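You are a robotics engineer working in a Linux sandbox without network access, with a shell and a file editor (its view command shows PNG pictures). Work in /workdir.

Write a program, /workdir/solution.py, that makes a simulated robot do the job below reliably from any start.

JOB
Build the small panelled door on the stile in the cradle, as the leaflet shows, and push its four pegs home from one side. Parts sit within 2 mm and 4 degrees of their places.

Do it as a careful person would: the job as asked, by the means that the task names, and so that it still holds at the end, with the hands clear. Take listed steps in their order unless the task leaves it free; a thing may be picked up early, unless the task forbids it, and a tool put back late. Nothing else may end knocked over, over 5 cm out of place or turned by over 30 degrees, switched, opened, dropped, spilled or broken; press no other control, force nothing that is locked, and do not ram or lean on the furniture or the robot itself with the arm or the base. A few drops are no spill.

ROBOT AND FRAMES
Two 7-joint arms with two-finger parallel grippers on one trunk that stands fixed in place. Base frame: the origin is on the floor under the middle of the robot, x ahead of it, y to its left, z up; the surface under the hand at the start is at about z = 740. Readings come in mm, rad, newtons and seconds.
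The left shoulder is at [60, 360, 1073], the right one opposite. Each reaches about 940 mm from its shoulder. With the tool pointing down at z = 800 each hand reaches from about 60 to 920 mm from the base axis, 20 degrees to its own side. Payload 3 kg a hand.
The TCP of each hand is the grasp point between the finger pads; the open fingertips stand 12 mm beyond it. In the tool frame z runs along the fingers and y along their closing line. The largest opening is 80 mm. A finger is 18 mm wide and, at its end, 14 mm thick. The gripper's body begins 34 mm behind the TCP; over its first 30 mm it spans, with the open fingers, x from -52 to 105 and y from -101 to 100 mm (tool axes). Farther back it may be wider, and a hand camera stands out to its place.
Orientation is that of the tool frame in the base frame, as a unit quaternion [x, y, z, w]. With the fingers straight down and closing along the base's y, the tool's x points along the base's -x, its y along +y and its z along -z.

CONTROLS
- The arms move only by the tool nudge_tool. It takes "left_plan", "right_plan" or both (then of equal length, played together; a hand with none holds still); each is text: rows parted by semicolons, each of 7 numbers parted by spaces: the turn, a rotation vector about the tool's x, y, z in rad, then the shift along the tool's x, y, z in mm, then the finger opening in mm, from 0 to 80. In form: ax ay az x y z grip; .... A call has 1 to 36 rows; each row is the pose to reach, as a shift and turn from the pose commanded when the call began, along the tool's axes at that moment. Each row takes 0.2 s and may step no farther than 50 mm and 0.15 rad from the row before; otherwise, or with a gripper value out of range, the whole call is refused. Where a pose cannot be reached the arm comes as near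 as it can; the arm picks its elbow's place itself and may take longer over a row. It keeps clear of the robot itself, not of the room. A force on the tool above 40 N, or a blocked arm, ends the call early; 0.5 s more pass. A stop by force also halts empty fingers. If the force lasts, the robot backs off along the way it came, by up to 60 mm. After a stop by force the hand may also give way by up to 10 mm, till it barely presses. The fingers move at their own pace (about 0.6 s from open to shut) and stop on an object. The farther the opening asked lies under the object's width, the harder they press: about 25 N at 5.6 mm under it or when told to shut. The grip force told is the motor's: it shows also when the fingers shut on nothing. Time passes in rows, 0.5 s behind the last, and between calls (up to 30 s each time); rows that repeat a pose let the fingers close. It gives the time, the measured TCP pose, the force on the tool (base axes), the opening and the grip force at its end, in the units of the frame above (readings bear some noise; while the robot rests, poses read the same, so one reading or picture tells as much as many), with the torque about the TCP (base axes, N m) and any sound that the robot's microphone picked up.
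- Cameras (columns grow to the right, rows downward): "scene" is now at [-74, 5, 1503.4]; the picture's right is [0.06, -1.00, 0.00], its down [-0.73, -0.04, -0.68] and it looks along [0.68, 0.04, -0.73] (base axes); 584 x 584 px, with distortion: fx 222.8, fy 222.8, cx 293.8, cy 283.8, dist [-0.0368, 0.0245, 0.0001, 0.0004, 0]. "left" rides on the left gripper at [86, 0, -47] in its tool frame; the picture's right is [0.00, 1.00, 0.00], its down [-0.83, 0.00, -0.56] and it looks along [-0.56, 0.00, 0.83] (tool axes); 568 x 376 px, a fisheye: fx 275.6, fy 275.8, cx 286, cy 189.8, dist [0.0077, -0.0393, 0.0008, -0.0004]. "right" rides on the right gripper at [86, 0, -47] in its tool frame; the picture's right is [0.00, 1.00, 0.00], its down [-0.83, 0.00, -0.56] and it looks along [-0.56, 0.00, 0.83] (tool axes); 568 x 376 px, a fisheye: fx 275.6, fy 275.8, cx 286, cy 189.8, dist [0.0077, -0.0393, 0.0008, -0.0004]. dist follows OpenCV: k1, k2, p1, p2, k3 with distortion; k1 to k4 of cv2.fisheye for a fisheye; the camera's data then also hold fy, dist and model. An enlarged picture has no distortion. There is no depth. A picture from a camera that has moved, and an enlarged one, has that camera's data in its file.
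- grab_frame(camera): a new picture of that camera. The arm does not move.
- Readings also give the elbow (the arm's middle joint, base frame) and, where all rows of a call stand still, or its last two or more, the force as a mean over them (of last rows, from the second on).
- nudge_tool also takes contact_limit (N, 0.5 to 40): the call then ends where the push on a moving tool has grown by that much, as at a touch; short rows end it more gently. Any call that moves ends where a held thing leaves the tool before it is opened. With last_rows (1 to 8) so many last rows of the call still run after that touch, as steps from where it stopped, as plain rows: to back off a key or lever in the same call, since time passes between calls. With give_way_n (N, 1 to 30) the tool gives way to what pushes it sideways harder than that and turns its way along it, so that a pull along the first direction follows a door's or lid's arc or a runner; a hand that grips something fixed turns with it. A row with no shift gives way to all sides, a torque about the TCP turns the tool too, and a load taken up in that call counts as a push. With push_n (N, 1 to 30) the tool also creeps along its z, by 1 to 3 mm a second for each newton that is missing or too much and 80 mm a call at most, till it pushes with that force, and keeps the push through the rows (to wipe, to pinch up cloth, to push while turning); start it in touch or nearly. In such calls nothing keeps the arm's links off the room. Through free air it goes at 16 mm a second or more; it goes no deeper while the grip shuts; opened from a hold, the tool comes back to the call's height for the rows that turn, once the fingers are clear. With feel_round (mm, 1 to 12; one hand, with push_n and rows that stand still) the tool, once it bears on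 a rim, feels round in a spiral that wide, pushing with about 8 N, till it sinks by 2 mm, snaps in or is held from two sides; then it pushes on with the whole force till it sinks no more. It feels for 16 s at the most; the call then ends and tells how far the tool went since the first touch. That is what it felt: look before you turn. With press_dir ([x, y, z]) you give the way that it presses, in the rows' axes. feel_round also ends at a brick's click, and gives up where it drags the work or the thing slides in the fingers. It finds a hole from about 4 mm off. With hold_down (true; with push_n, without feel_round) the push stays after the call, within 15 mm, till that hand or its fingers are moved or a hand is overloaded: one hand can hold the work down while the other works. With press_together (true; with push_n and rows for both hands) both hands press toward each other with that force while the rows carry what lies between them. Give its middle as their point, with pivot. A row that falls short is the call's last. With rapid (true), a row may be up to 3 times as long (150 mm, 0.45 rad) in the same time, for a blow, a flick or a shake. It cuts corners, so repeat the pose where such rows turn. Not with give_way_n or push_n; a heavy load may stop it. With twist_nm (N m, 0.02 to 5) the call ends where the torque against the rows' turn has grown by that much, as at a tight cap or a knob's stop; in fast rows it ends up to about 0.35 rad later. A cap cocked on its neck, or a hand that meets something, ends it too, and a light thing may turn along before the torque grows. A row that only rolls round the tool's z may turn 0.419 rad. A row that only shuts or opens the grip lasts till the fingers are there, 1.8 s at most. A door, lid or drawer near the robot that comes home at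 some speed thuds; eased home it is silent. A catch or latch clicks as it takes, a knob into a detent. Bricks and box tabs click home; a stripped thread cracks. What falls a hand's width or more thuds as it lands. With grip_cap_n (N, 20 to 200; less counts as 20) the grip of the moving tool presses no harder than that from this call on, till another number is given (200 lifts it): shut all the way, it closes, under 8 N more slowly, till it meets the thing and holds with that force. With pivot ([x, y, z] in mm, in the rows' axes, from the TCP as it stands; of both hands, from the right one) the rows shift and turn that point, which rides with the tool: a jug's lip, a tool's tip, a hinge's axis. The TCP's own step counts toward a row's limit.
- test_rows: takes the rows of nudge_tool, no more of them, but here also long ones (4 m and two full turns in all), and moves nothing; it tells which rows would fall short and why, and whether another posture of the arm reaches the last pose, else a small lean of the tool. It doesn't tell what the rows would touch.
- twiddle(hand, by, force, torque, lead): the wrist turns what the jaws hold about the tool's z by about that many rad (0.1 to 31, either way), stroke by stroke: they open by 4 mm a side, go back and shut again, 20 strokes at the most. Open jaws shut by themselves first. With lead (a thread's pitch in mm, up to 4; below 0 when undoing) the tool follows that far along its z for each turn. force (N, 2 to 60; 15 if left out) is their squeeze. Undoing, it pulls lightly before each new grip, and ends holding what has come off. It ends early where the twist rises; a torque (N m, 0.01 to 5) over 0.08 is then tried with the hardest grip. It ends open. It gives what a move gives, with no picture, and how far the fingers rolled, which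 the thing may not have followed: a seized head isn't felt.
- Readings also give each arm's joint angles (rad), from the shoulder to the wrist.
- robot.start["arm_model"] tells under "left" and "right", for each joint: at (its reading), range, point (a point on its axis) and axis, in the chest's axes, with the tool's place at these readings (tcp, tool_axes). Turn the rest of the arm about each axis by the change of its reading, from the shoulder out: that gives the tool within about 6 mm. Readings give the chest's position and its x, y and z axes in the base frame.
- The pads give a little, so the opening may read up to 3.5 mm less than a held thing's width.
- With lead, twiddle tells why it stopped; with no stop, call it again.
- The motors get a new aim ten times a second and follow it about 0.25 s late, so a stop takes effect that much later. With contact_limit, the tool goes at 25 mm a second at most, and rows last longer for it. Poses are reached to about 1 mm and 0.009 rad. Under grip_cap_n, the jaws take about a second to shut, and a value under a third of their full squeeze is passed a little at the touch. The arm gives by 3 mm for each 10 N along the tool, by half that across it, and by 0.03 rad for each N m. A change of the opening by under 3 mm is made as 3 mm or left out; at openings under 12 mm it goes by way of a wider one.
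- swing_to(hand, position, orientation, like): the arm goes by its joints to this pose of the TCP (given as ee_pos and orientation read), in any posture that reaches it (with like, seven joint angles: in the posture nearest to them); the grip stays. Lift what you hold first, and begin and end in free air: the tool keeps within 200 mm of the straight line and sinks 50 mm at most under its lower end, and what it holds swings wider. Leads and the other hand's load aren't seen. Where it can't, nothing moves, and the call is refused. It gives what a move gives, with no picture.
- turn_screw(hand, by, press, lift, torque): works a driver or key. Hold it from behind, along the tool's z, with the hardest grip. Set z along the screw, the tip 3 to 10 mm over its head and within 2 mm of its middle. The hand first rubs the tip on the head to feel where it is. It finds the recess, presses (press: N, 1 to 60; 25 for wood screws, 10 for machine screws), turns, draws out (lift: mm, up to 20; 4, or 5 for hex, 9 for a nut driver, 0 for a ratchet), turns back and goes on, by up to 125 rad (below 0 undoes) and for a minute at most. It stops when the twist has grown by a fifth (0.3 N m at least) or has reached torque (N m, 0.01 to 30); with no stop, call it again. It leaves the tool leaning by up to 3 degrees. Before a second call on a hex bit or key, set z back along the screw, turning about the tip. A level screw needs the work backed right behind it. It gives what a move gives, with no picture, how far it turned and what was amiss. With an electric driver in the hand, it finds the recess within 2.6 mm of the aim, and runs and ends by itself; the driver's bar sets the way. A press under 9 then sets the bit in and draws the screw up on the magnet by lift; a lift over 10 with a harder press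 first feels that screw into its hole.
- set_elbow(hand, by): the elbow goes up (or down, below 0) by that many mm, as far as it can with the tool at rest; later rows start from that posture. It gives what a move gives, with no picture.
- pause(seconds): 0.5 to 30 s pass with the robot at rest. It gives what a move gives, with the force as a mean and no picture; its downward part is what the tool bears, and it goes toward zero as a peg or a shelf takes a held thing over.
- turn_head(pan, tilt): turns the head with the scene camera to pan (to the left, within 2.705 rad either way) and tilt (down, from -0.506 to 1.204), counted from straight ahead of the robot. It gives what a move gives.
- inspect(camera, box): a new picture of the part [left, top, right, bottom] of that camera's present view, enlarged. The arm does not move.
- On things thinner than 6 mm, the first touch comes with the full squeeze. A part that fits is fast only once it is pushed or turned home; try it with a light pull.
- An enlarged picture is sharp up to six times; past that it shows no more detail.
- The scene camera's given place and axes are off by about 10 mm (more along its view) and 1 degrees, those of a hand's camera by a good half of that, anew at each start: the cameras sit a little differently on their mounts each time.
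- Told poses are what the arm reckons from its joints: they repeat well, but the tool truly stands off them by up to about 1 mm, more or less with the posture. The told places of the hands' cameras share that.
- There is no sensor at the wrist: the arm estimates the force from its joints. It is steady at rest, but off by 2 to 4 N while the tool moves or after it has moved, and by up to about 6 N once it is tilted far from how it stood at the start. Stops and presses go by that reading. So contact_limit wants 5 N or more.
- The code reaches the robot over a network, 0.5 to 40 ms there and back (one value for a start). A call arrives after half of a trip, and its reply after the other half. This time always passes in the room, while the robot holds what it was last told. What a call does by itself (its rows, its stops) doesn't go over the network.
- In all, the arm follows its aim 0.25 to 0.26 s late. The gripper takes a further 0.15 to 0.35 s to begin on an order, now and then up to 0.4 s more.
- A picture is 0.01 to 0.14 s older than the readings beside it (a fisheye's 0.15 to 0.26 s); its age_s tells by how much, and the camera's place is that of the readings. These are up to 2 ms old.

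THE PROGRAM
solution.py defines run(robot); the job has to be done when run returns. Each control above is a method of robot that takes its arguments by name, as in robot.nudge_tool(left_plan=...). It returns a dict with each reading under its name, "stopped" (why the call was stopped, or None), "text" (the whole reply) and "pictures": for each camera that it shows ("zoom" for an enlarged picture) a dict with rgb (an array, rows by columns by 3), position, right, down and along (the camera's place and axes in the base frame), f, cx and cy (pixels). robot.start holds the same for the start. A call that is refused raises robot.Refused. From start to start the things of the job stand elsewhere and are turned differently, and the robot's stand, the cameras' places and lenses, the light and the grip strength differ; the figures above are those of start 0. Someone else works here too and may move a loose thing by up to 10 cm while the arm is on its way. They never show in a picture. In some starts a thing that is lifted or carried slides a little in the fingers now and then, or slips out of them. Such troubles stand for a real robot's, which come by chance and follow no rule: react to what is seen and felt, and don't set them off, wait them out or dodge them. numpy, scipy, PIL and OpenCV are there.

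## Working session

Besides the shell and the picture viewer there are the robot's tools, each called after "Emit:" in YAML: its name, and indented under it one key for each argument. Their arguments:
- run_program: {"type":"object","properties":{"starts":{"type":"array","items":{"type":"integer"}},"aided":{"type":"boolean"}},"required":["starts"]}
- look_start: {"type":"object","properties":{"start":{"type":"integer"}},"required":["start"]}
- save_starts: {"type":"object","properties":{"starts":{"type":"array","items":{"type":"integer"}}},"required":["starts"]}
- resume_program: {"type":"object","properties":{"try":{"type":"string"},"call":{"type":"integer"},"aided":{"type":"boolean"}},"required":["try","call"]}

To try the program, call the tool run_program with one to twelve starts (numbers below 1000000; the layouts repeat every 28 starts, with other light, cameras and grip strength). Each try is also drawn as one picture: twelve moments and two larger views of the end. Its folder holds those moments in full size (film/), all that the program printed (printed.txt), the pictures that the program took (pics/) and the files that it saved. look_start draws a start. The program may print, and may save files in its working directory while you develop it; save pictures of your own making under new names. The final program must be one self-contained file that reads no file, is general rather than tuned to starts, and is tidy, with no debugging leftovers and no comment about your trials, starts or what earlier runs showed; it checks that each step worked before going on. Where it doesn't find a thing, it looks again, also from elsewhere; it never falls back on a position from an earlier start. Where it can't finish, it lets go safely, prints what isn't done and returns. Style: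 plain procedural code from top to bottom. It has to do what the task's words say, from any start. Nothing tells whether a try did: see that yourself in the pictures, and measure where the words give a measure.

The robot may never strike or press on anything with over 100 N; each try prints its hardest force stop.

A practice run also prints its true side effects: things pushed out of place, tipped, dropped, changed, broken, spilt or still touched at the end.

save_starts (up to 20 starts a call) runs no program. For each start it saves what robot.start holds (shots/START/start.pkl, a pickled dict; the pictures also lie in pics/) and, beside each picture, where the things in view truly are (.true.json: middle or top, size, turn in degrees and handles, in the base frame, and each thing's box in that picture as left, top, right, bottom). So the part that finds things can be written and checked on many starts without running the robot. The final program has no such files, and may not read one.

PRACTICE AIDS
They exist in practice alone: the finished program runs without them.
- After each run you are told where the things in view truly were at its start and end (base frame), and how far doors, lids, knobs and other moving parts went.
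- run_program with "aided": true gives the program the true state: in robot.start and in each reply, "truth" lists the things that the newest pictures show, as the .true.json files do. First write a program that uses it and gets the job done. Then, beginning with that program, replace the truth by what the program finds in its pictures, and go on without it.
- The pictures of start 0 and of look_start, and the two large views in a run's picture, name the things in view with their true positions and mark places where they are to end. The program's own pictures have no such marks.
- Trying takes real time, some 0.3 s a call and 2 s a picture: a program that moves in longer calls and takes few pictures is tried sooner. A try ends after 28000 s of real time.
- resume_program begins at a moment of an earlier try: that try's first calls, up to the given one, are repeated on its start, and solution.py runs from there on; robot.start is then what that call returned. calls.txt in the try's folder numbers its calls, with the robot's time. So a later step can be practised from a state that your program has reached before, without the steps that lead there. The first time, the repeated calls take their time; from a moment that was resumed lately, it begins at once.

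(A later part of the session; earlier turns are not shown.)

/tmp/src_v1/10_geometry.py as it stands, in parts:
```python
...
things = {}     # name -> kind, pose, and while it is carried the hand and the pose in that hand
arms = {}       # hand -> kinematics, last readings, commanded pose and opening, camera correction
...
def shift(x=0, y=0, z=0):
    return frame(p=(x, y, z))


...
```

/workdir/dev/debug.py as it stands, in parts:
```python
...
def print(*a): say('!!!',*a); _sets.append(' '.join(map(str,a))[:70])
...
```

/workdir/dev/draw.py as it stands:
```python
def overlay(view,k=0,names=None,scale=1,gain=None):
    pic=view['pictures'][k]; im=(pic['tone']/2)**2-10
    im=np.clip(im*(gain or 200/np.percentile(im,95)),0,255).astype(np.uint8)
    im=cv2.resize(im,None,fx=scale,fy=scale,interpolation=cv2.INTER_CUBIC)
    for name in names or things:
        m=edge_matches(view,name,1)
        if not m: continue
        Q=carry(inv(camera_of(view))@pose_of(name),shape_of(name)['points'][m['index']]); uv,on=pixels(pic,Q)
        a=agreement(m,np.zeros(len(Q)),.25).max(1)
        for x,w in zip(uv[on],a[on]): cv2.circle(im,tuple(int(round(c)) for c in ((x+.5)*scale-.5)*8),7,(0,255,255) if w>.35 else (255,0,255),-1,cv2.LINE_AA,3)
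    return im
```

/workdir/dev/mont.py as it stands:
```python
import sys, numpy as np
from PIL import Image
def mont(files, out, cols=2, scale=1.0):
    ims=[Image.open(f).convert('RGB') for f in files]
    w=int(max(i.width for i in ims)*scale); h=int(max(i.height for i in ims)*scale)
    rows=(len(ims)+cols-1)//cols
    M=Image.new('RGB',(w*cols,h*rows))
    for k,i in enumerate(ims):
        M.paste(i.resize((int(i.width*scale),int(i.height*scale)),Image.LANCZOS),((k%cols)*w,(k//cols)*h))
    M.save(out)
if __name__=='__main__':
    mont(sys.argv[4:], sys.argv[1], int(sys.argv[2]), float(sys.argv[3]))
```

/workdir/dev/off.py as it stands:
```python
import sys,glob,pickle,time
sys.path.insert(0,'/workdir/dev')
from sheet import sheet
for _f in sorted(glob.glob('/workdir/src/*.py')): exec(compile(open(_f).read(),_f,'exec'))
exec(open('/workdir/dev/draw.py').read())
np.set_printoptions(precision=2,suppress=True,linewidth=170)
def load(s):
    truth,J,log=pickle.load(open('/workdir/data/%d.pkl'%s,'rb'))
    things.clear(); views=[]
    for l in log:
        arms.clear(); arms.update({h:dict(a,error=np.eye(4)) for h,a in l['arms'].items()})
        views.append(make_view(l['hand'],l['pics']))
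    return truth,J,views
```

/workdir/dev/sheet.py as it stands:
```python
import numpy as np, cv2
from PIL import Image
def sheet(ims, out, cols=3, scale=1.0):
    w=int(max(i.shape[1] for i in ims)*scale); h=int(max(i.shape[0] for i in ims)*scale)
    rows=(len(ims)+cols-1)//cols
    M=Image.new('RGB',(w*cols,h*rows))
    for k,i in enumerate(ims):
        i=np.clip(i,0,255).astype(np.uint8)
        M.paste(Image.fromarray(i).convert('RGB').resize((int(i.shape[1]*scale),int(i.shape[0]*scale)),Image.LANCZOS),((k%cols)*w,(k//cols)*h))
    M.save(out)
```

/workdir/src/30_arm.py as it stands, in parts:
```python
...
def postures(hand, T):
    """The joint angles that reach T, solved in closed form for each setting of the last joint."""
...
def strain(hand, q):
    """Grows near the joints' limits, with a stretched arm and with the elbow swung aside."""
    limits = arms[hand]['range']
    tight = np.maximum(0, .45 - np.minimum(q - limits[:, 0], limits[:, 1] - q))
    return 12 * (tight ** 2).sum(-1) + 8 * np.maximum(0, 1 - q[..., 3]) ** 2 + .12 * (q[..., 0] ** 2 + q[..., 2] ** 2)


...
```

View /workdir/runs/017_start9/film.png

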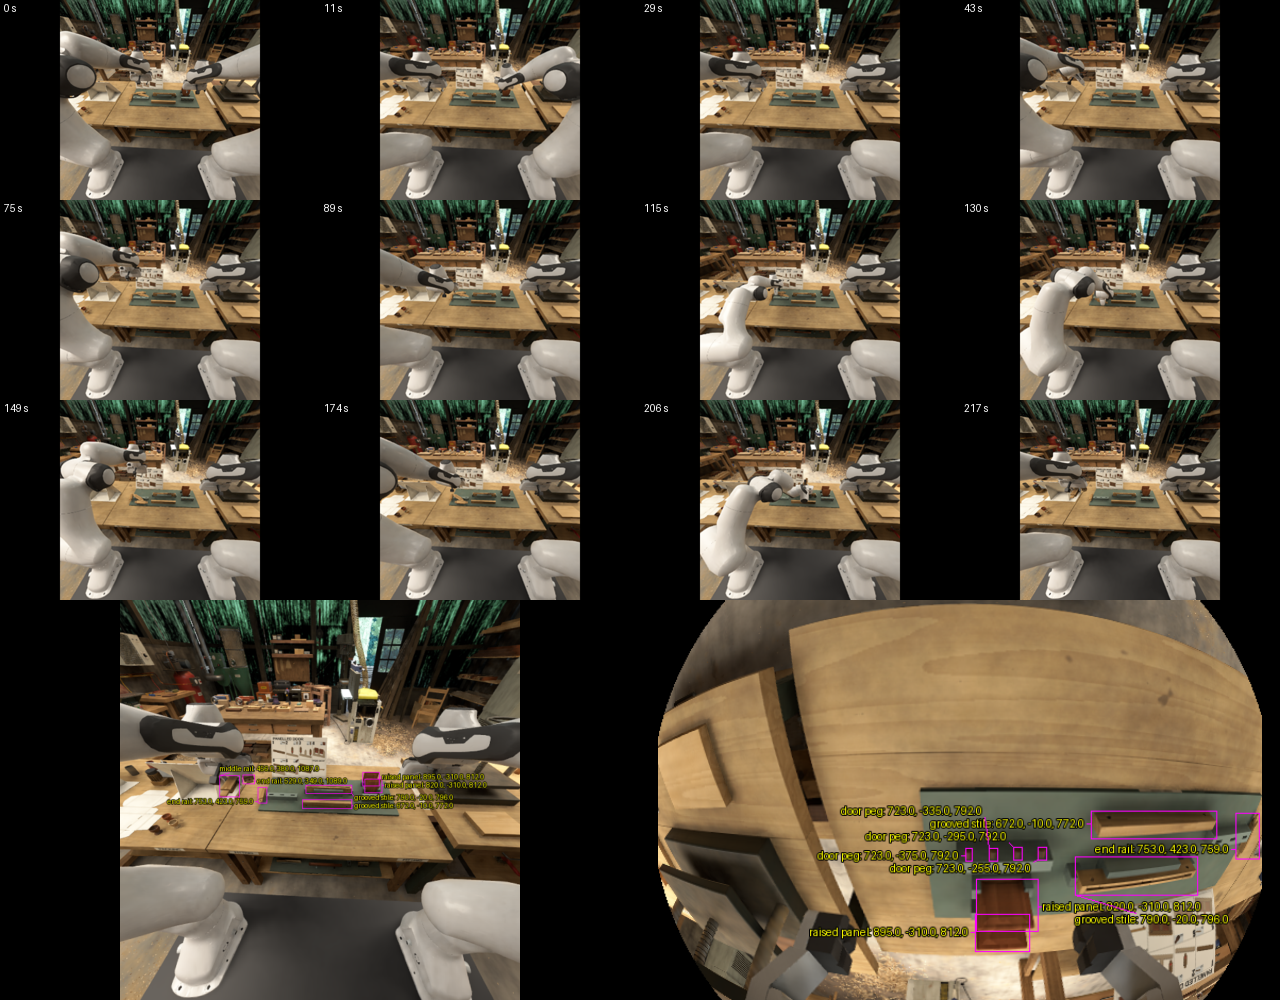

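```bash
cd /workdir/runs/017_start9; python3 ../../dev/mont.py /tmp/m.jpg 2 0.55 v004* v005* v006* v007* v008* v010*; sed -n 172,185p calls.txt | cut -c1-250
```

```text
172 189.9 s pause
173 189.9 s inspect
174 189.9 s inspect
175 192.7 s swing_to
176 194.1 s swing_to
177 195.5 s swing_to
178 196.9 s swing_to
179 198.0 s nudge_tool
180 199.1 s pause
181 199.1 s inspect
182 199.1 s inspect
183 201.0 s swing_to
184 202.2 s nudge_tool
185 203.2 s pause
```

View /tmp/m.jpg

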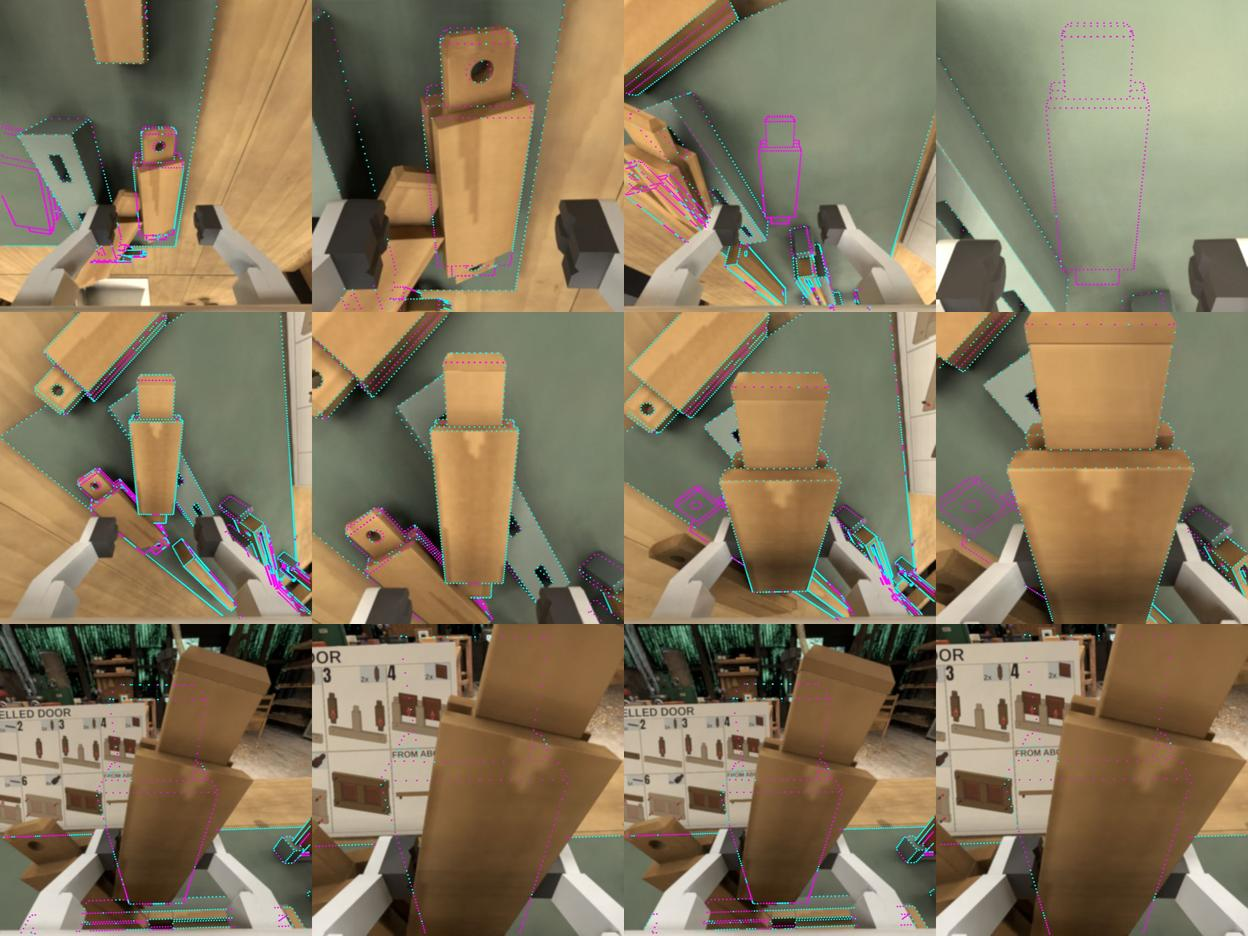

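```bash
cd /workdir/runs/017_start9; ls pics | grep png | tail -32 | tr '\n' ' '; cat ../../dev/mont.py
```

```text
148_zoom.png 149_zoom.png 153_zoom.png 154_zoom.png 155_zoom.png 156_zoom.png 157_zoom.png 160_zoom.png 161_zoom.png 162_zoom.png 163_zoom.png 164_zoom.png 169_zoom.png 170_zoom.png 171_zoom.png 172_zoom.png 173_zoom.png 176_zoom.png 177_zoom.png 178_zoom.png 179_zoom.png 180_zoom.png 185_zoom.png 186_zoom.png 194_zoom.png 195_zoom.png 203_zoom.png 204_zoom.png 208_zoom.png 209_zoom.png 214_zoom.png 215_zoom.png import sys, numpy as np
from PIL import Image
def mont(files, out, cols=2, scale=1.0):
    ims=[Image.open(f).convert('RGB') for f in files]
    w=int(max(i.width for i in ims)*scale); h=int(max(i.height for i in ims)*scale)
    rows=(len(ims)+cols-1)//cols
    M=Image.new('RGB',(w*cols,h*rows))
    for k,i in enumerate(ims):
        M.paste(i.resize((int(i.width*scale),int(i.height*scale)),Image.LANCZOS),((k%cols)*w,(k//cols)*h))
    M.save(out)
if __name__=='__main__':
    mont(sys.argv[4:], sys.argv[1], int(sys.argv[2]), float(sys.argv[3]))
```

```bash
cd /workdir/runs/017_start9/pics; python3 ../../../dev/mont.py /tmp/m.jpg 3 0.75 153_zoom.png 160_zoom.png 169_zoom.png 176_zoom.png 185_zoom.png 194_zoom.png
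```

```text
(no output)
```

View /tmp/m.jpg

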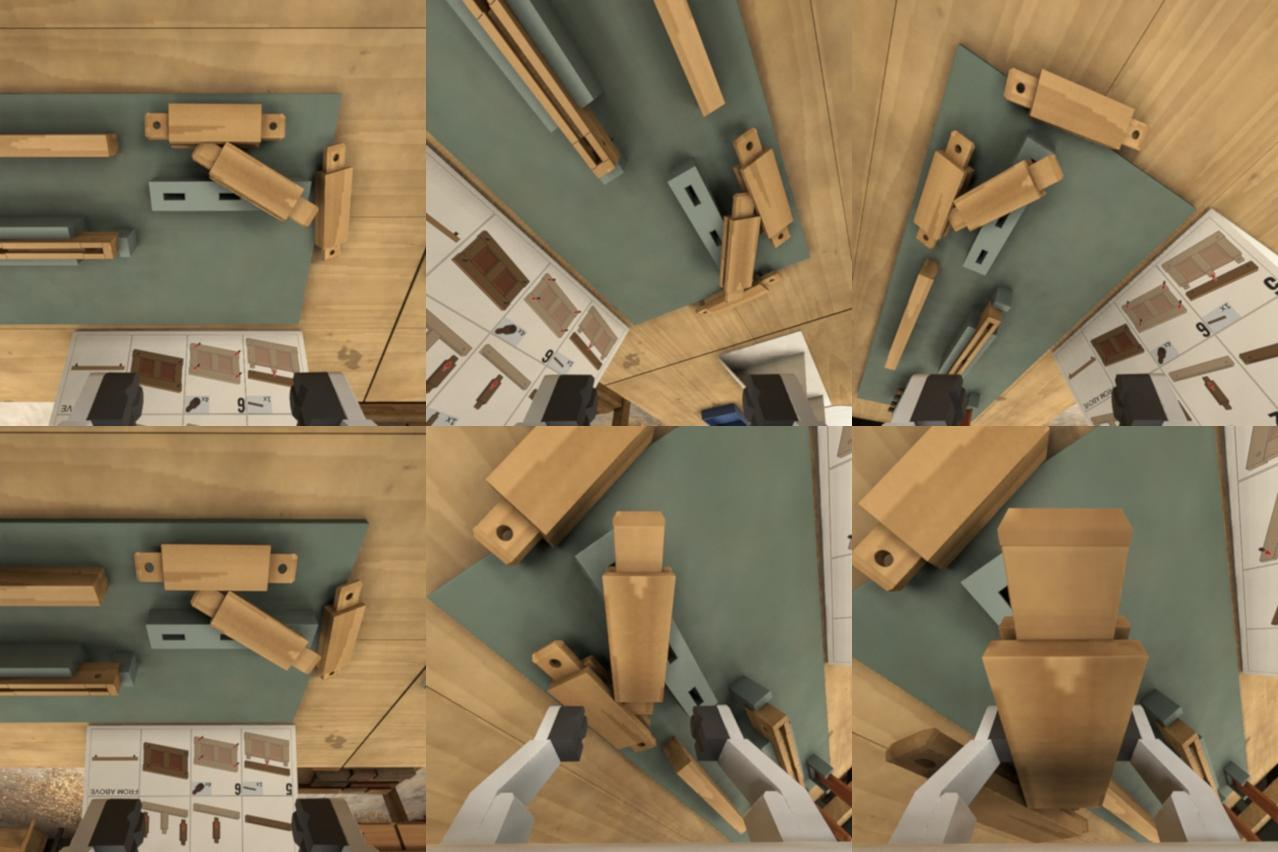

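```bash
cd /workdir/runs; grep -v -e votes -e '--- step' 017_start4/log.txt | cut -c1-200; echo; grep -v -e votes -e '--- step' 017_start8/log.txt | cut -c1-200 | head -40
```

```text
[  78  70] calibrated True [789.97 -20.38 739.97  -0.02   0.05  -0.04] [array([ 4.96,  0.57,  4.4 , -0.65, -0.36,  0.32]), array([-2.82,  1.85, -0.36, -0.06, -0.17, -0.81])] [0.78 0.77 0.75 0.78 0.73 
[ 115  70]  pick_out rail 1 0.68 [803.74 303.06 763.19]
[ 118  70]  pick_out rail 2 0.65 [763.5  166.25 775.13]
[ 121  70]  pick_out rail 3 0.59 [829.52 359.44 763.06]
[ 123  70] take rail 1 middle rail left w 40.0 skew 0 tcp in part [-4.9   0.   39.22] z [ 0.12 -0.23 -0.97] from None
[ 138  76]  refit v1 rail 1 score 0.81 n [286] moved [-0.1 -0.   0.1 -0.   0.1  0.1] at [803.8 302.9 763.3] views [0.65] [0.2]
[ 145  80]  gap left 39.9
[ 153  84]  refit v2 rail 1 score 0.73 n [202] moved [ 0.5 -0.5 -0.1 -0.2  0.  -0.4] at [802.8 302.4 822.4] views [0.59] [0.4] gap 39.9
[ 168  91] insert rail 1 middle rail left short 0 z [0.97 0.   0.26]
[ 189 102]  refit v3 rail 1 score 0.65 n [202, 437] moved [-0.4  0.1  0.3  0.4  0.1  0.3] at [789.5 -20.  932.1] views [0.37 0.63] [0.5 0.4] gap 39.9
[ 207 111]  refit v4 rail 1 score 0.71 n [204, 405] moved [-0.2 -0.  -0.4  0.1  0.   0.2] at [789.9 -20.7 902.1] views [0.39 0.61] [0.4 0.3] gap 39.9
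[ 221 113]  push left asked 37.1 went 33.9 limit 8 True F [-1.9  0.8  5.8]
[ 234 123]  refit v5 rail 1 score 0.74 n [237, 452] moved [ 0.4  0.1  0.1 -0.2  0.  -0.4] at [790.4 -20.6 868.1] views [0.58 0.67] [1.  0.6]
[ 234 123] SEATED rail 1 middle rail [0.16 0.34 0.36] jig [790.03 -20.79 739.97  -0.04]
[ 237 125] take rail 3 end rail left w 40.0 skew 0 tcp in part [-9.  0. -0.] z [ 0.  0. -1.] from None
[ 245 134]  refit v6 rail 3 score 0.84 n [303] moved [ 0.1  0.1  0.1  0.  -0.  -0.2] at [829.7 359.1 762.9] views [0.6] [0.8]
[ 252 138]  gap left 39.3
[ 260 142]  refit v7 rail 3 score 0.72 n [251] moved [ 0.7  0.4 -0.3  0.1 -0.2 -0.1] at [830.  359.2 822.6] views [0.53] [0.8] gap 39.3
[ 268 147] insert rail 3 left end rail left short 0 z [1. 0. 0.]
[ 284 158]  refit v8 rail 3 score 0.72 n [251, 462] moved [ 0.1 -0.8 -0.3  0.1 -0.1 -0.1] at [790.5 105.8 931.2] views [0.53 0.63] [1.  0.5] gap 39.3
[ 296 167]  refit v9 rail 3 score 0.70 n [249, 457] moved [ 0.1  0.6 -0.7 -0.1  0.   0. ] at [790.6 105.2 901.9] views [0.53 0.64] [0.5 0.5] gap 39.3
[ 306 169]  push left asked 37.3 went 34.3 limit 8 True F [-3.   1.3  6.9]
[ 317 179]  refit v10 rail 3 score 0.73 n [244, 462] moved [ 0.1  0.4  0.2  0.2 -0.1 -0. ] at [790.3 104.8 868. ] views [0.62 0.67] [0.6 0.7]
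[ 317 179] SEATED rail 3 left end rail [0.08 0.19 0.29] jig [790.04 -21.09 739.97  -0.03]
[ 318 179] put aside top stile
[ 321 181] take top stile stile left w 22.0 skew 0 tcp in part [  0.    25.78 -10.9 ] z [-0.   -0.26 -0.97] from None
[ 330 189]  refit v11 top stile score 0.91 n [189] moved [ 0.6  0.3 -0.2  0.   2.  -0. ] at [671.5 -10.7 772.3] views [0.57] [0.4]
[ 338 193]  gap left 21.9
[ 346 197]  refit v12 top stile score 0.62 n [35] moved [-0.9  1.8 -0.3 -0.1 -2.8  0. ] at [672.9  -8.9 832.4] views [0.48] [0.5] gap 21.9
[ 358 201] take top stile stile right w 40.0 skew 0 tcp in part [  6.9  -25.78   0.  ] z [ 0.48  0.63 -0.62] from left
[ 371 208]  refit v13 top stile score 0.78 n [178] moved [ 0.1 -1.8  0.   0.1  1.5  0.2] at [601.4  -6.8 931.1] views [0.62] [0.3] gap 21.9
[ 379 212]  gap right 39.9
[ 393 220]  refit v14 top stile score 0.77 n [102] moved [ 0.6  0.6  0.1 -0.3 -1.  -0.1] at [600.8  -6.7 930.8] views [0.64] [0.5] gap 39.9
[ 406 226]  refit v15 top stile score 0.85 n [102] moved [-0.1  0.  -0.6 -0.1 -0.9  0.1] at [655.5 -20.9 817.4] views [0.26] [0.5] gap 39.9
[ 411 228]  push right asked 10.0 went 7.1 limit 6 True F [-1.1 -1.1  4.1]
[ 417 233]  refit v16 top stile score 0.91 n [179] moved [-0.1 -1.1  0.3  0.   0.6 -0.2] at [655.2 -21.8 763.4] views [0.55] [1.1]
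[ 418 233] !!! there is no grip on the rail 2
[ 418 233] !!! there is no grip on the rail 2
[ 419 233] !!! there is no grip on the rail 2
[ 419 233] !!! there is no grip on the rail 2
[ 423 235] end; robot time 319

[  80  70] calibrated True [789.64  79.64 739.18  -0.07   0.09   0.05] [array([-1.18, -5.52, -0.58, -0.11, -0.31, -0.16]), array([ 1.48, -1.04, -0.57,  0.04, -0.58, -0.04])] [0.79 0.77 0.72 0.71 0.79 
[ 116  70]  pick_out rail 1 0.74 [775.8  320.28 782.15]
[ 117  70]  pick_out rail 2 0.72 [827.94 315.48 761.87]
[ 118  70]  pick_out rail 3 0.71 [836.39 443.89 761.72]
[ 119  70] put aside rail 1
[ 119  70] take rail 1 end rail left w 40.0 skew -6 tcp in part [ -8.9    0.   -40.78] z [ 0.23 -0.1  -0.97] from None
[ 138  76]  refit v1 rail 1 score 0.84 n [310] moved [ 0.2  0.   0.6 -0.  -0.1  0.2] at [775.9 320.8 781.7] views [0.71] [1.]
[ 145  80]  gap left 39.8
[ 155  86]  refit v2 rail 1 score 0.78 n [204] moved [-1.1 -1.   0.5  0.7 -1.8 -2.1] at [772.6 322.1 847.8] views [0.7] [0.7] gap 39.6
[ 172  93]  refit v3 rail 1 score 0.79 n [202] moved [-0.3 -0.   0.4  0.1 -0.  -0.1] at [654.5 359.  817. ] views [0.66] [0.9] gap 39.6
[ 179  94]    TEXT nudge_tool left hand out of reach, approached as far as the arm can: row 11 (row 11: the arm is stretched; short by 2.0 mm and 0.07 rad)
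[ 179  94]    TEXT nudge_tool stopped in row 11 (left hand): the force on the tool passed its limit at 49 N (the readings are from after the stop); the commanded pose is now the measured one
[ 183  95]  push left asked 10.0 went 4.0 limit 6 False F [ 2.3  0.9 -0.2]
[ 187  97]    TEXT nudge_tool left hand out of reach, approached as far as the arm can: row 5 (row 5: the arm is stretched; short by 6.0 mm and 0.0 rad)
[ 191 100]  refit v4 rail 1 score 0.32 n [262] moved [-0.3  0.2  0.2  0.   0.  -0. ] at [661.2 361.  810. ] views [0.44] [1.2]
[ 233 132]  pick_out rail 1 0.79 [655.84 364.31 762.07]
[ 233 132] take rail 2 middle rail left w 40.0 skew 0 tcp in part [-9.  0. -0.] z [-0.  0. -1.] from None
[ 244 138]  refit v5 rail 2 score 0.88 n [278] moved [ 0.2  0.3 -0.5  0.1  0.5 -0.1] at [826.9 316.  761.6] views [0.72] [1.4]
[ 251 142]  gap left 39.3
[ 258 146]  refit v6 rail 2 score 0.77 n [247] moved [ 0.   0.5 -0.3 -0.  -0.3 -0.1] at [826.7 315.8 821.6] views [0.67] [0.9] gap 39.3
[ 266 151] insert rail 2 middle rail left short 0 z [ 1.    0.01 -0.01]
[ 281 162]  refit v7 rail 2 score 0.73 n [248, 436] moved [-0.8 -1.1  0.5 -0.2  0.  -0.4] at [788.9  79.  931.7] views [0.61 0.71] [1.2 1. ] gap 39.3
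[ 292 171]  refit v8 rail 2 score 0.73 n [247, 447] moved [ 0.1 -0.  -0.2  0.2  0.   0.1] at [789.3  81.  900.9] views [0.63 0.68] [1.1 0.8] gap 39.3
[ 297 173]  push left asked 37.4 went 7.8 limit 8 False F [-2.  -1.  -1.1]
[ 307 182]  refit v9 rail 2 score 0.74 n [246, 448] moved [-0.1  0.1 -0.1 -0.   0.1 -0.1] at [788.6  80.7 904. ] views [0.63 0.66] [1.2 1.2] gap 39.3
[ 319 191]  refit v10 rail 2 score 0.73 n [247, 446] moved [-0.1 -0.   0.2 -0.  -0.1  0.1] at [788.5  80.8 901.4] views [0.62 0.67] [1. 1.] gap 39.3
[ 329 193]  push left asked 37.5 went 33.9 limit 8 False F [-4.6  0.  -0.3]
[ 341 203]  refit v11 rail 2 score 0.84 n [235, 451] moved [ 0.1  0.  -0.   0.  -0.1 -0.2] at [788.8  80.8 867.5] views [0.72 0.71] [1. 1.]
[ 341 203] SEATED rail 2 middle rail [0.23 0.31 0.31] jig [788.39  80.52 739.17   0.19]
[ 344 205] take rail 3 end rail left w 40.0 skew 0 tcp in part [-9.  0. -0.] z [-0. -0. -1.] from None
[ 352 214]  refit v12 rail 3 score 0.86 n [298] moved [ 0.3  0.1 -0.2 -0.   0.2  0. ] at [834.4 444.7 761.4] views [0.69] [0.5]
[ 357 217]  gap left 0.0
[ 358 219] !!! the jaws did not close on the rail 3
[ 359 219] take rail 1 end rail left w 40.0 skew 0 tcp in part [9. 0. 0.] z [ 0. -0. -1.] from None
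[ 364 225]  refit v13 rail 1 score 0.86 n [299] moved [-0.3  0.  -0.  -0.   0.3 -0.3] at [654.4 364.4 761.8] views [0.74] [0.4]
[ 372 229]  gap left 39.4
[ 379 233]  refit v14 rail 1 score 0.84 n [254] moved [ 0.4  0.2 -0.   0.  -0.4 -0.2] at [654.3 364.4 821.8] views [0.62] [0.3] gap 39.4
[ 389 238] insert rail 1 right end rail left short 0 z [ 1.   -0.   -0.01]
[ 404 249]  refit v15 rail 1 score 0.71 n [252, 343] moved [-0.8 -1.   1.3 -0.  -0.2 -0.8] at [788.5 -46.6 932.2] views [0.63 0.59] [1.3 1.4] gap 39.4
[ 417 258]  refit v16 rail 1 score 0.70 n [255, 354] moved [ 0.2 -0.4 -0.2 -0.   0.2 -0. ] at [788.5 -45.7 902.2] views [0.63 0.55] [1.5 1.2] gap 39.4
```

View /workdir/runs/017_start4/film.png

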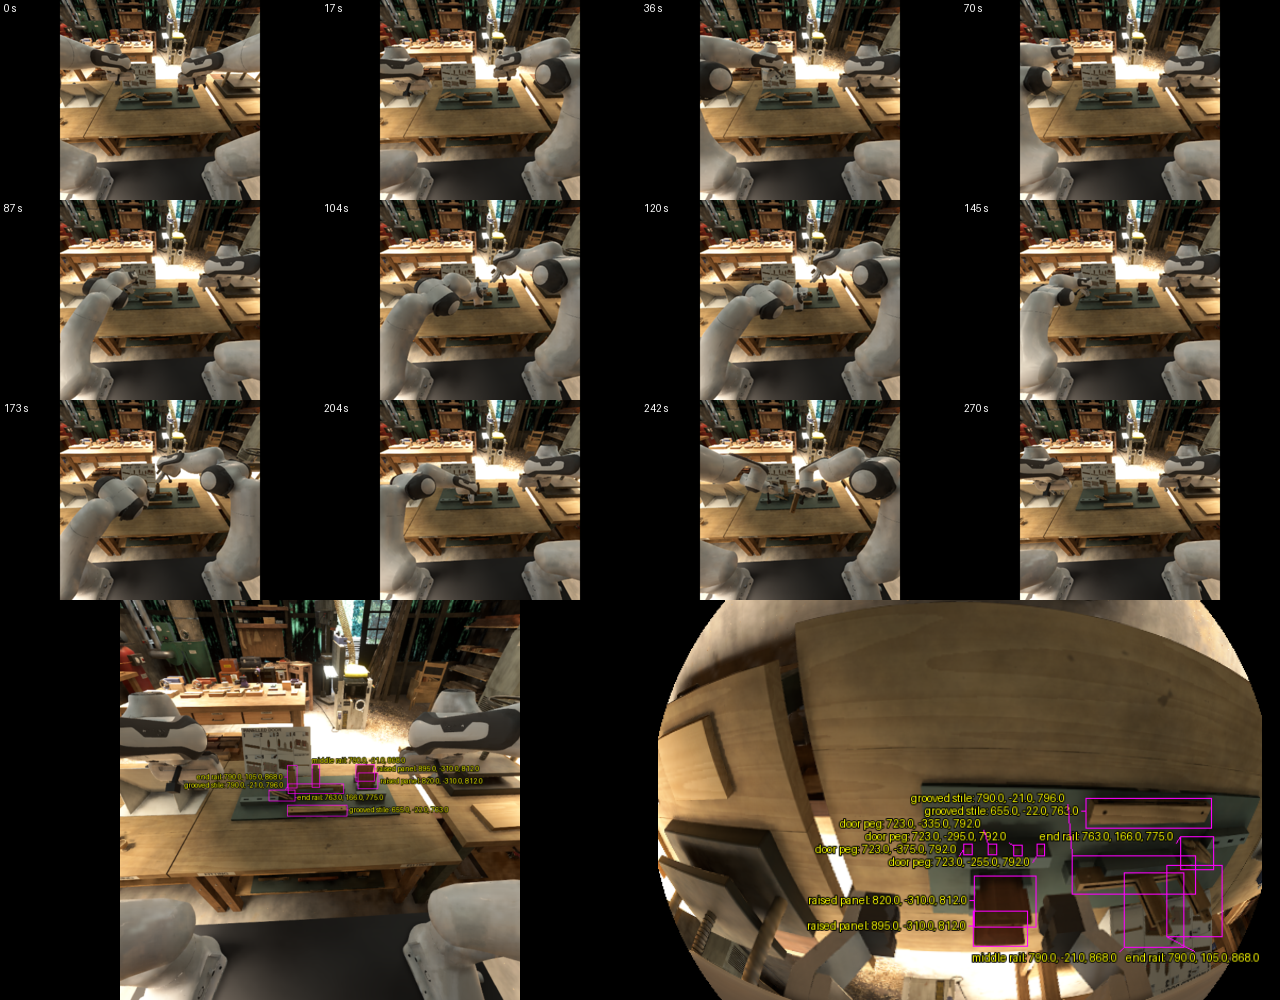

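```bash
cd /workdir/runs; for s in 1 3 8; do grep -e 'SEATED peg' -e 'insert peg' -e '^.\{11\}press' 017_start$s/log.txt | cut -c1-150; done; grep -A70 'take peg' 017_start6/log.txt | grep -v -e '--- step' | cut -c1-190 | head -64
```

```text
[ 787 442] insert peg 1 lower right peg left short 0 z [ 0.86 -0.01 -0.52]
[ 830 474] SEATED peg 1 lower right peg [0.02 0.44 1.85] jig [789.2   29.73 741.31  -0.01]
[ 859 497] insert peg 2 lower left peg right short 0 z [ 0.86  0.08 -0.51]
[ 901 529] SEATED peg 2 lower left peg [-0.08  0.69  2.62] jig [790.07  29.7  741.31  -0.06]
[ 925 549] insert peg 3 upper right peg right short 0 z [ 0.49 -0.62 -0.62]
[ 969 581] SEATED peg 3 upper right peg [4.1  0.68 4.78] jig [790.37  30.3  741.31  -0.1 ]
[ 969 581] press peg 3 4.096600572029772
[ 997 600] SEATED peg 3 upper right peg [0.9  0.75 4.49] jig [789.59  30.15 741.29  -0.11]
[1027 624] insert peg 4 upper left peg right short 0 z [ 0.49  0.62 -0.61]
[1083 657] SEATED peg 4 upper left peg [0.03 0.46 2.51] jig [789.45  29.75 741.29  -0.04]
[ 836 504] insert peg 4 lower right peg right short 0 z [ 0.86 -0.19 -0.47]
[ 878 537] SEATED peg 4 lower right peg [0.01 0.7  2.62] jig [789.77 -70.63 739.98   0.03]
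[ 902 554] insert peg 1 lower left peg right short 0 z [ 0.85  0.08 -0.52]
[ 943 586] SEATED peg 1 lower left peg [0.01 0.66 2.6 ] jig [789.82 -70.88 739.97   0.02]
[ 986 617] insert peg 3 upper left peg right short 0 z [ 0.48  0.63 -0.62]
[1047 659] SEATED peg 3 upper left peg [0.49 0.32 3.23] jig [789.95 -70.98 739.97   0.01]
[1078 680] insert peg 2 upper right peg right short 0 z [ 0.46  0.02 -0.89]
[1124 712] SEATED peg 2 upper right peg [0.07 0.31 3.14] jig [789.82 -70.53 739.97  -0.01]
[ 925 588] insert peg 1 lower right peg left short 0 z [ 0.87  0.02 -0.5 ]
[ 966 620] SEATED peg 1 lower right peg [0.26 0.5  2.33] jig [788.61  80.89 739.14   0.22]
[ 990 638] insert peg 2 lower left peg left short 0 z [ 0.87  0.24 -0.44]
[1033 671] SEATED peg 2 lower left peg [-0.32  0.75  0.32] jig [789.03  81.16 739.12   0.29]
[1068 695] insert peg 4 upper right peg right short 0 z [ 0.49 -0.63 -0.61]
[1115 727] SEATED peg 4 upper right peg [0.34 0.23 2.61] jig [788.86  80.31 739.1    0.24]
[1143 751] insert peg 3 upper left peg right short 0 z [ 0.46  0.63 -0.63]
[1190 784] SEATED peg 3 upper left peg [0.16 0.62 3.09] jig [788.55  79.88 739.1    0.22]
[ 885 508] take peg 4 peg right w 13.0 skew 0 tcp in part [-17.1   -0.56   1.39] z [ 0.89  0.19 -0.42] from None
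[ 891 516]  refit v38 peg 4 score 0.77 n [58] moved [-0.4 -0.6  1.  -0.5  0.3 -0.2] at [ 719.3 -475.2  793. ] views [0.62] [0.7]
[ 898 520]  gap right 11.7
[ 905 524]  refit v39 peg 4 score 0.77 n [73] moved [-0.3 -0.2 -0.8 -0.8 -0.4 -0.3] at [ 684.3 -474.9  791. ] views [0.6] [0.3] gap 11.7
[ 920 535] insert peg 4 lower left peg right short 0 z [ 0.86 -0.06 -0.5 ]
[ 932 546]  refit v40 peg 4 score 0.77 n [78, 54] moved [ 1.  -0.3 -0.3 -1.   0.3  0.1] at [723.8   6.1 801.7] views [0.55 0.64] [0.5 0.9] gap 11.7
[ 941 555]  refit v41 peg 4 score 0.68 n [78, 15] moved [-0.6  0.1  1.6  0.9 -1.1  0.2] at [752.9   6.5 803. ] views [0.53 0.56] [0.8 0.5] gap 11.7
[ 951 564]  refit v42 peg 4 score 0.66 n [80, 12] moved [ 0.3  0.1 -0.   0.8 -3.7  0.6] at [753.2   5.5 801.4] views [0.53 0.55] [0.7 0.4] gap 11.7
[ 956 566]  push right asked 29.0 went 6.1 limit 8 False F [-3.6 -4.1  3.5]
[ 966 575]  refit v43 peg 4 score 0.70 n [78, 0] moved [-0.2 -0.2 -0.4 -0.5 -0.1  0. ] at [750.3   6.2 800.9] views [0.54 0.5 ] [0.4 0.6] gap 11.7
[ 974 584]  refit v44 peg 4 score 0.71 n [78, 0] moved [ 0.3  0.1  0.2  0.9 -0.4  0.2] at [752.5   5.3 801.1] views [0.52 0.49] [0.2 0.7] gap 11.7
[ 979 586]  push right asked 29.1 went 5.4 limit 8 False F [-4.5 -3.   2.8]
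[ 988 595]  refit v45 peg 4 score 0.72 n [93, 0] moved [-0.5  0.1 -1.1  0.1  5.5 -1. ] at [750.4   6.2 800.7] views [0.53 0.48] [0.5 0.6] gap 11.7
[ 996 604]  refit v46 peg 4 score 0.66 n [80, 14] moved [ 0.2  0.2  1.7 -0.3 -2.3  0.3] at [753.1   6.  803.3] views [0.52 0.55] [0.5 0.6] gap 11.7
[1005 613]  refit v47 peg 4 score 0.72 n [84, 4] moved [ 0.5  0.1 -0.1  0.5 -3.3  0.6] at [754.3   6.2 801.9] views [0.51 0.51] [0.4 0.7] gap 11.7
[1014 622]  refit v48 peg 4 score 0.72 n [79, 0] moved [-0.3 -0.1 -0.4  0.4  0.2 -0.1] at [753.5   5.4 801. ] views [0.53 0.46] [0.4 0.8] gap 11.7
[1019 624]  push right asked 29.3 went 5.7 limit 8 False F [-1.8 -3.4  2.9]
[1021 625] !!! the peg 4 would not go in
[1022 626]  gap right 11.7
[1025 629]  refit v49 peg 4 score 0.75 n [95] moved [-0.2 -0.1 -0.1  0.1 -0.2 -0. ] at [751.    6.3 801.3] views [0.52] [0.5] gap 11.7
[1032 633] insert peg 4 lower left peg right short 6 z [ 0.81  0.22 -0.54]
[1046 644]  refit v50 peg 4 score 0.75 n [77, 67] moved [ 0.2  0.7 -2.  -3.   4.7  2.1] at [723.7   6.9 799.8] views [0.61 0.68] [0.4 0.6] gap 11.7
[1059 653]  refit v51 peg 4 score 0.76 n [75, 59] moved [-0.   0.1  0.4 -2.4 -0.1  0.1] at [754.4   6.1 801.7] views [0.58 0.64] [0.9 0.5] gap 11.7
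[1066 655]  push right asked 19.8 went 19.3 limit 8 True F [-4.1 -3.6  3.2]
[1077 665]  refit v52 peg 4 score 0.75 n [66, 66] moved [ 0.4 -0.1 -0.9 -1.7 -5.1  0. ] at [774.1   5.8 800.4] views [0.62 0.66] [0.7 0.4]
[1077 665] SEATED peg 4 lower left peg [6.07 0.99 5.05] jig [ 790.73 -120.07  740.23   -0.02]
[1077 665] press peg 4 6.073499368580503
[1083 671]  gap left 0.0
[1104 682]  push left asked 28.1 went 23.0 limit 28 True F [-10.7  -1.1   0.9]
[1111 687]  refit v53 peg 4 score 0.78 n [71] moved [ 1.7 -0.2 -0.2  0.  -2.2 -0.1] at [781.7   5.6 801.1] views [0.61] [7.1]
[1111 687] SEATED peg 4 lower left peg [0.21 0.33 2.15] jig [ 792.31 -120.19  740.23   -0.09]
[1115 690] take peg 3 peg right w 13.0 skew 0 tcp in part [-17.1   -0.56   1.39] z [ 0.89  0.19 -0.42] from None
[1122 698]  refit v54 peg 3 score 0.75 n [58] moved [-0.  -0.   0.7  0.   0.2 -0.4] at [ 721.2 -435.2  792.6] views [0.64] [2.]
[1127 702]  gap right 11.7
[1134 706]  refit v55 peg 3 score 0.78 n [71] moved [ 0.   0.2  0.  -3.9 -0.6 -0.5] at [ 686.2 -435.   791. ] views [0.62] [1.6] gap 11.7
[1149 717] insert peg 3 lower right peg right short 0 z [ 0.86 -0.29 -0.42]
[1161 729]  refit v56 peg 3 score 0.78 n [69, 63] moved [-2.1 -0.1 -0.3  0.4  0.6  0.4] at [ 722.8 -246.6  801. ] views [0.61 0.58] [2.7 4.4] gap 11.7
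[1171 738]  refit v57 peg 3 score 0.76 n [72, 60] moved [ 1.2  0.1  0.1 -0.4  0.2 -0.1] at [ 757.8 -245.7  801.1] views [0.6  0.58] [1.6 3.5] gap 11.7
[1182 740]  push right asked 28.4 went 26.2 limit 8 False F [-4.  -3.   2.8]
[1191 750]  refit v58 peg 3 score 0.80 n [51, 49] moved [ 1.4  0.2 -0.7  0.3 -3.1 -0.3] at [ 785.6 -245.6  800.8] views [0.62 0.6 ] [1.1 2.5]
[1191 750] SEATED peg 3 lower right peg [-0.29  0.72  2.8 ] jig [ 797.06 -119.56  740.23   -0.39]
[1195 752] take peg 2 peg right w 13.0 skew 0 tcp in part [-16.    0.    2.6] z [ 0.55 -0.   -0.84] from None
[1204 763]  refit v59 peg 2 score 0.77 n [49] moved [-0.2 -0.2 -0.6  1.1 -2.  -0.1] at [ 724.5 -394.3  791.4] views [0.57] [0.7]
[1210 767]  gap right 11.7
[1216 771]  refit v60 peg 2 score 0.78 n [84] moved [-0.3 -0.1  0.4  0.2 -1.4 -0. ] at [ 689.7 -394.1  788.7] views [0.5] [0.7] gap 11.7
[1229 779] insert peg 2 upper left peg right short 0 z [ 0.48 -0.23 -0.85]
[1243 790]  refit v61 peg 2 score 0.78 n [82, 84] moved [-1.4 -0.3  0.6 -1.2  0.8 -0.1] at [730.    6.5 936.1] views [0.64 0.6 ] [1.7 3.1] gap 11.7
[1255 799]  refit v62 peg 2 score 0.84 n [100, 82] moved [ 1.   0.  -0.1 -0.3 -0.  -0.1] at [762.7   5.9 935.2] views [0.67 0.66] [0.8 2.2] gap 11.7
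[1267 801]  push right asked 29.3 went 29.5 limit 8 True F [-4.7 -4.1  1.5]
[1279 811]  refit v63 peg 2 score 0.82 n [27, 29] moved [ 1.1 -0.  -0.3 -0.5 -3.3 -0.1] at [790.5   5.7 935.1] views [0.7  0.69] [0.7 1.2]
[1279 811] SEATED peg 2 upper left peg [0.05 0.24 3.56] jig [ 799.62 -120.27  740.22   -0.69]
[1283 814] take peg 1 peg right w 13.0 skew 0 tcp in part [-16.    0.    2.6] z [ 0.54 -0.01 -0.84] from None
[1288 820]  refit v64 peg 1 score 0.77 n [48] moved [-0.3 -0.  -0.1  0.3 -1.3  0. ] at [ 726.  -354.4  791.9] views [0.6] [1.1]
[1295 824]  gap right 11.7
[1301 828]  refit v65 peg 1 score 0.78 n [81] moved [-0.5 -0.   0.1  0.4 -1.8 -0.1] at [ 690.9 -354.1  790. ] views [0.44] [1.] gap 11.7
[1309 834] insert peg 1 upper right peg right short 0 z [ 0.47  0.22 -0.85]
[1321 845]  refit v66 peg 1 score 0.79 n [87, 62] moved [0.  0.1 0.2 0.1 3.  0.9] at [ 731.6 -245.1  935.9] views [0.65 0.59] [0.4 0.7] gap 11.7
[1331 854]  refit v67 peg 1 score 0.82 n [84, 56] moved [ 0.2  0.1  0.1 -1.  -0.1  0.1] at [ 761.3 -246.   935.6] views [0.61 0.59] [0.7 0.8] gap 11.7
[1341 856]  push right asked 29.7 went 29.4 limit 8 True F [-5.9 -2.7  2.1]
[1351 866]  refit v68 peg 1 score 0.81 n [29, 55] moved [ 0.2  0.   0.  -0.3 -3.2  0.2] at [ 787.3 -246.5  935.5] views [0.66 0.6 ] [0.8 0.9]
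[1351 866] SEATED peg 1 upper right peg [0.01 0.14 3.13] jig [ 799.77 -120.24  740.23   -0.81]
[1357 870] end; robot time 1160
```

```bash
cd /workdir; tail -3 runs/017_start1/calls.txt; cat > solution.py <<'E'
def run(robot):
    for cam in ('left','right','scene'):
        r=robot.grab_frame(camera=cam)
        for t in r['truth']:
            if 'peg' in t['name']: print(cam,t)
E
f=$(ls shots/1/pics/*right*true.json); python3 -c "
import json;d=json.load(open('$f'))
d=d if isinstance(d,list) else d.get('things',d)
print([t for t in d if 'peg' in t['name']][:1])"
```

```text
659 763.0 s swing_to
660 766.1 s swing_to
661 768.0 s swing_to
[{'name': 'door peg', 'centre': [723.0, -205.0, 792.0], 'size': [13.0, 13.0, 35.0], 'yaw': -90.0, 'tilt': 93, 'foot_top_z': [784.0, 799.0], 'box': [322, 174, 332, 184]}]
```

Emit:
resume_program:
  try: "017_start1"
  call: 661
  aided: true

```text
start 1: the program ran to its end; ended at 768 s after 3 calls; force stops 0; side effects: none; picture: runs/018_start1/film.png
truly, at the start (base frame, mm): end rail middle [801.0, 447.0, 763.0], turned 62.0 degrees; end rail middle [806.0, 330.0, 763.0], turned -33.0 degrees; middle rail middle [714.0, 361.0, 795.0], turned -66.0 degrees; raised panel middle [820.0, -260.0, 812.0], turned -90.0 degrees; raised panel middle [895.0, -260.0, 812.0], turned -90.0 degrees; grooved stile middle [672.0, 40.0, 772.0], turned -90.0 degrees; door peg middle [723.0, -205.0, 792.0], turned -90.0 degrees; door peg middle [723.0, -245.0, 792.0], turned -90.0 degrees; door peg middle [723.0, -285.0, 792.0], turned -90.0 degrees; door peg middle [723.0, -325.0, 792.0], turned -90.0 degrees; grooved stile middle [790.0, 30.0, 796.0], turned -90.0 degrees
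truly, at the end (base frame, mm): end rail middle [790.0, 156.0, 868.0], turned -90.0 degrees; end rail middle [790.0, -96.0, 868.0], turned 90.0 degrees; middle rail middle [790.0, 30.0, 868.0], turned -90.0 degrees; raised panel middle [790.0, 93.0, 868.0], turned 90.0 degrees; raised panel middle [790.0, -33.0, 868.0], turned -90.0 degrees; grooved stile middle [790.0, 30.0, 940.0], turned -90.0 degrees; door peg middle [782.0, -96.0, 801.0], turned -90.0 degrees; door peg middle [782.0, 156.0, 801.0], turned -88.0 degrees; door peg middle [782.0, -96.0, 935.0], turned -95.0 degrees; door peg middle [782.0, 155.0, 935.0], turned -87.0 degrees; grooved stile middle [790.0, 30.0, 796.0], turned -90.0 degrees
left {'name': 'door peg', 'centre': [782.0, -96.0, 801.0], 'size': [13.0, 13.0, 35.0], 'yaw': -90.0, 'tilt': 93, 'foot_top_z': [793.0, 808.0]}
left {'name': 'door peg', 'centre': [782.0, 156.0, 801.0], 'size': [13.0, 13.0, 35.0], 'yaw': -88.0, 'tilt': 93, 'foot_top_z': [791.0, 811.0]}
left {'name': 'door peg', 'centre': [782.0, -96.0, 935.0], 'size': [13.0, 13.0, 35.0], 'yaw': -95.0, 'tilt': 93, 'foot_top_z': [925.0, 945.0]}
left {'name': 'door peg', 'centre': [782.0, 155.0, 935.0], 'size': [13.0, 13.0, 35.0], 'yaw': -87.0, 'tilt': 93, 'foot_top_z': [925.0, 945.0]}
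right {'name': 'door peg', 'centre': [782.0, -96.0, 801.0], 'size': [13.0, 13.0, 35.0], 'yaw': -90.0, 'tilt': 93, 'foot_top_z': [793.0, 808.0]}
right {'name': 'door peg', 'centre': [782.0, 156.0, 801.0], 'size': [13.0, 13.0, 35.0], 'yaw': -88.0, 'tilt': 93, 'foot_top_z': [791.0, 811.0]}
right {'name': 'door peg', 'centre': [782.0, -96.0, 935.0], 'size': [13.0, 13.0, 35.0], 'yaw': -95.0, 'tilt': 93, 'foot_top_z': [925.0, 945.0]}
right {'name': 'door peg', 'centre': [782.0, 155.0, 935.0], 'size': [13.0, 13.0, 35.0], 'yaw': -87.0, 'tilt': 93, 'foot_top_z': [925.0, 945.0]}
scene {'name': 'door peg', 'centre': [782.0, -96.0, 801.0], 'size': [13.0, 13.0, 35.0], 'yaw': -90.0, 'tilt': 93, 'foot_top_z': [793.0, 808.0]}
scene {'name': 'door peg', 'centre': [782.0, 156.0, 801.0], 'size': [13.0, 13.0, 35.0], 'yaw': -88.0, 'tilt': 93, 'foot_top_z': [791.0, 811.0]}
scene {'name': 'door peg', 'centre': [782.0, -96.0, 935.0], 'size': [13.0, 13.0, 35.0], 'yaw': -95.0, 'tilt': 93, 'foot_top_z': [925.0, 945.0]}
scene {'name': 'door peg', 'centre': [782.0, 155.0, 935.0], 'size': [13.0, 13.0, 35.0], 'yaw': -87.0, 'tilt': 93, 'foot_top_z': [925.0, 945.0]}
```

```bash
cd /workdir; grep -B4 -A4 '!!!' runs/017_start3/log.txt | cut -c1-190; cat > /tmp/a.py <<'E'
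exec(open('/workdir/dev/off.py').read())
R=pickle.load(open('/workdir/runs/017_start8/refits.pkl','rb'))
for k in (1,2,3):
    r=R[k]; arms.update(r['arms']); things.clear(); things.update(r['things'])
    a=arms['left']; print(k,a['joints'],a['pose'][:3,3],a['pose'][:3,2],a['pose'][:3,0],'aim',a['aim'][:3,3])
    if k==2:
        for dz in (0,-20,-45,-55):
            P=postures('left',shift(z=dz)@a['pose']); d=abs(P-a['joints']).max(1); print(dz,len(P),P[d.argmin()],strain('left',P[d.argmin()]))
E
python3 /tmp/a.py
```

```text
[ 947 588] take peg 3 peg right w 13.0 skew 0 tcp in part [-16.    0.    2.6] z [ 0.54  0.   -0.84] from None
[ 956 598]  refit v48 peg 3 score 0.74 n [52] moved [-0.4  0.2 -0.  -1.2  0.8  0.1] at [ 719.1 -385.7  792.1] views [0.58] [1.2]
[ 962 602]  gap right 11.6
[ 968 606]  refit v49 peg 3 score 0.77 n [84] moved [-0.   0.6  0.  -0.2 -0.8 -0.1] at [ 684.2 -385.1  790.6] views [0.54] [0.8] gap 11.6
[ 970 607] !!! the right arm would not swing: it found no way there; nothing moved
[ 970 607] --- step
[ 971 608]  gap right 11.6
[ 974 611]  refit v50 peg 3 score 0.74 n [81] moved [ 0.  -0.8  0.  -0.2 -0.8  0.1] at [ 637.4 -384.8  815. ] views [0.55] [0.8] gap 11.6
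[ 986 617] insert peg 3 upper left peg right short 0 z [ 0.48  0.63 -0.62]
1 [ 0.2   0.67 -0.12  1.67  0.23  0.68  1.33] [762.6 287.7 868. ] [ 0.12 -0.08 -0.99] [-0.18 -0.98  0.06] aim [762.32 287.77 867.86]
2 [-0.06  0.52 -0.04  2.04  0.45  0.62 -2.02] [654.3 400.1 826.2] [ 0.04 -0.23 -0.97] [-0.01  0.97 -0.23] aim [654.43 400.24 826.4 ]
0 40 [-0.09  0.52 -0.01  2.04  0.42  0.61 -2.  ] 0.0010526356196708252
-20 37 [-0.06  0.56 -0.04  2.03  0.47  0.59 -2.04] 0.0005622789527193694
-45 39 [-0.1   0.62  0.01  2.01  0.45  0.54 -2.04] 0.0012201721098622875
-55 39 [-0.12  0.64  0.03  2.01  0.44  0.52 -2.04] 0.0016744849602103947
3 [-0.11  1.35 -0.07  0.48  0.2   2.12 -1.57] [689.1 408.2 839.3] [-0.7  -0.21 -0.68] [-0.17  0.98 -0.13] aim [689.  408.2 839.2]
```

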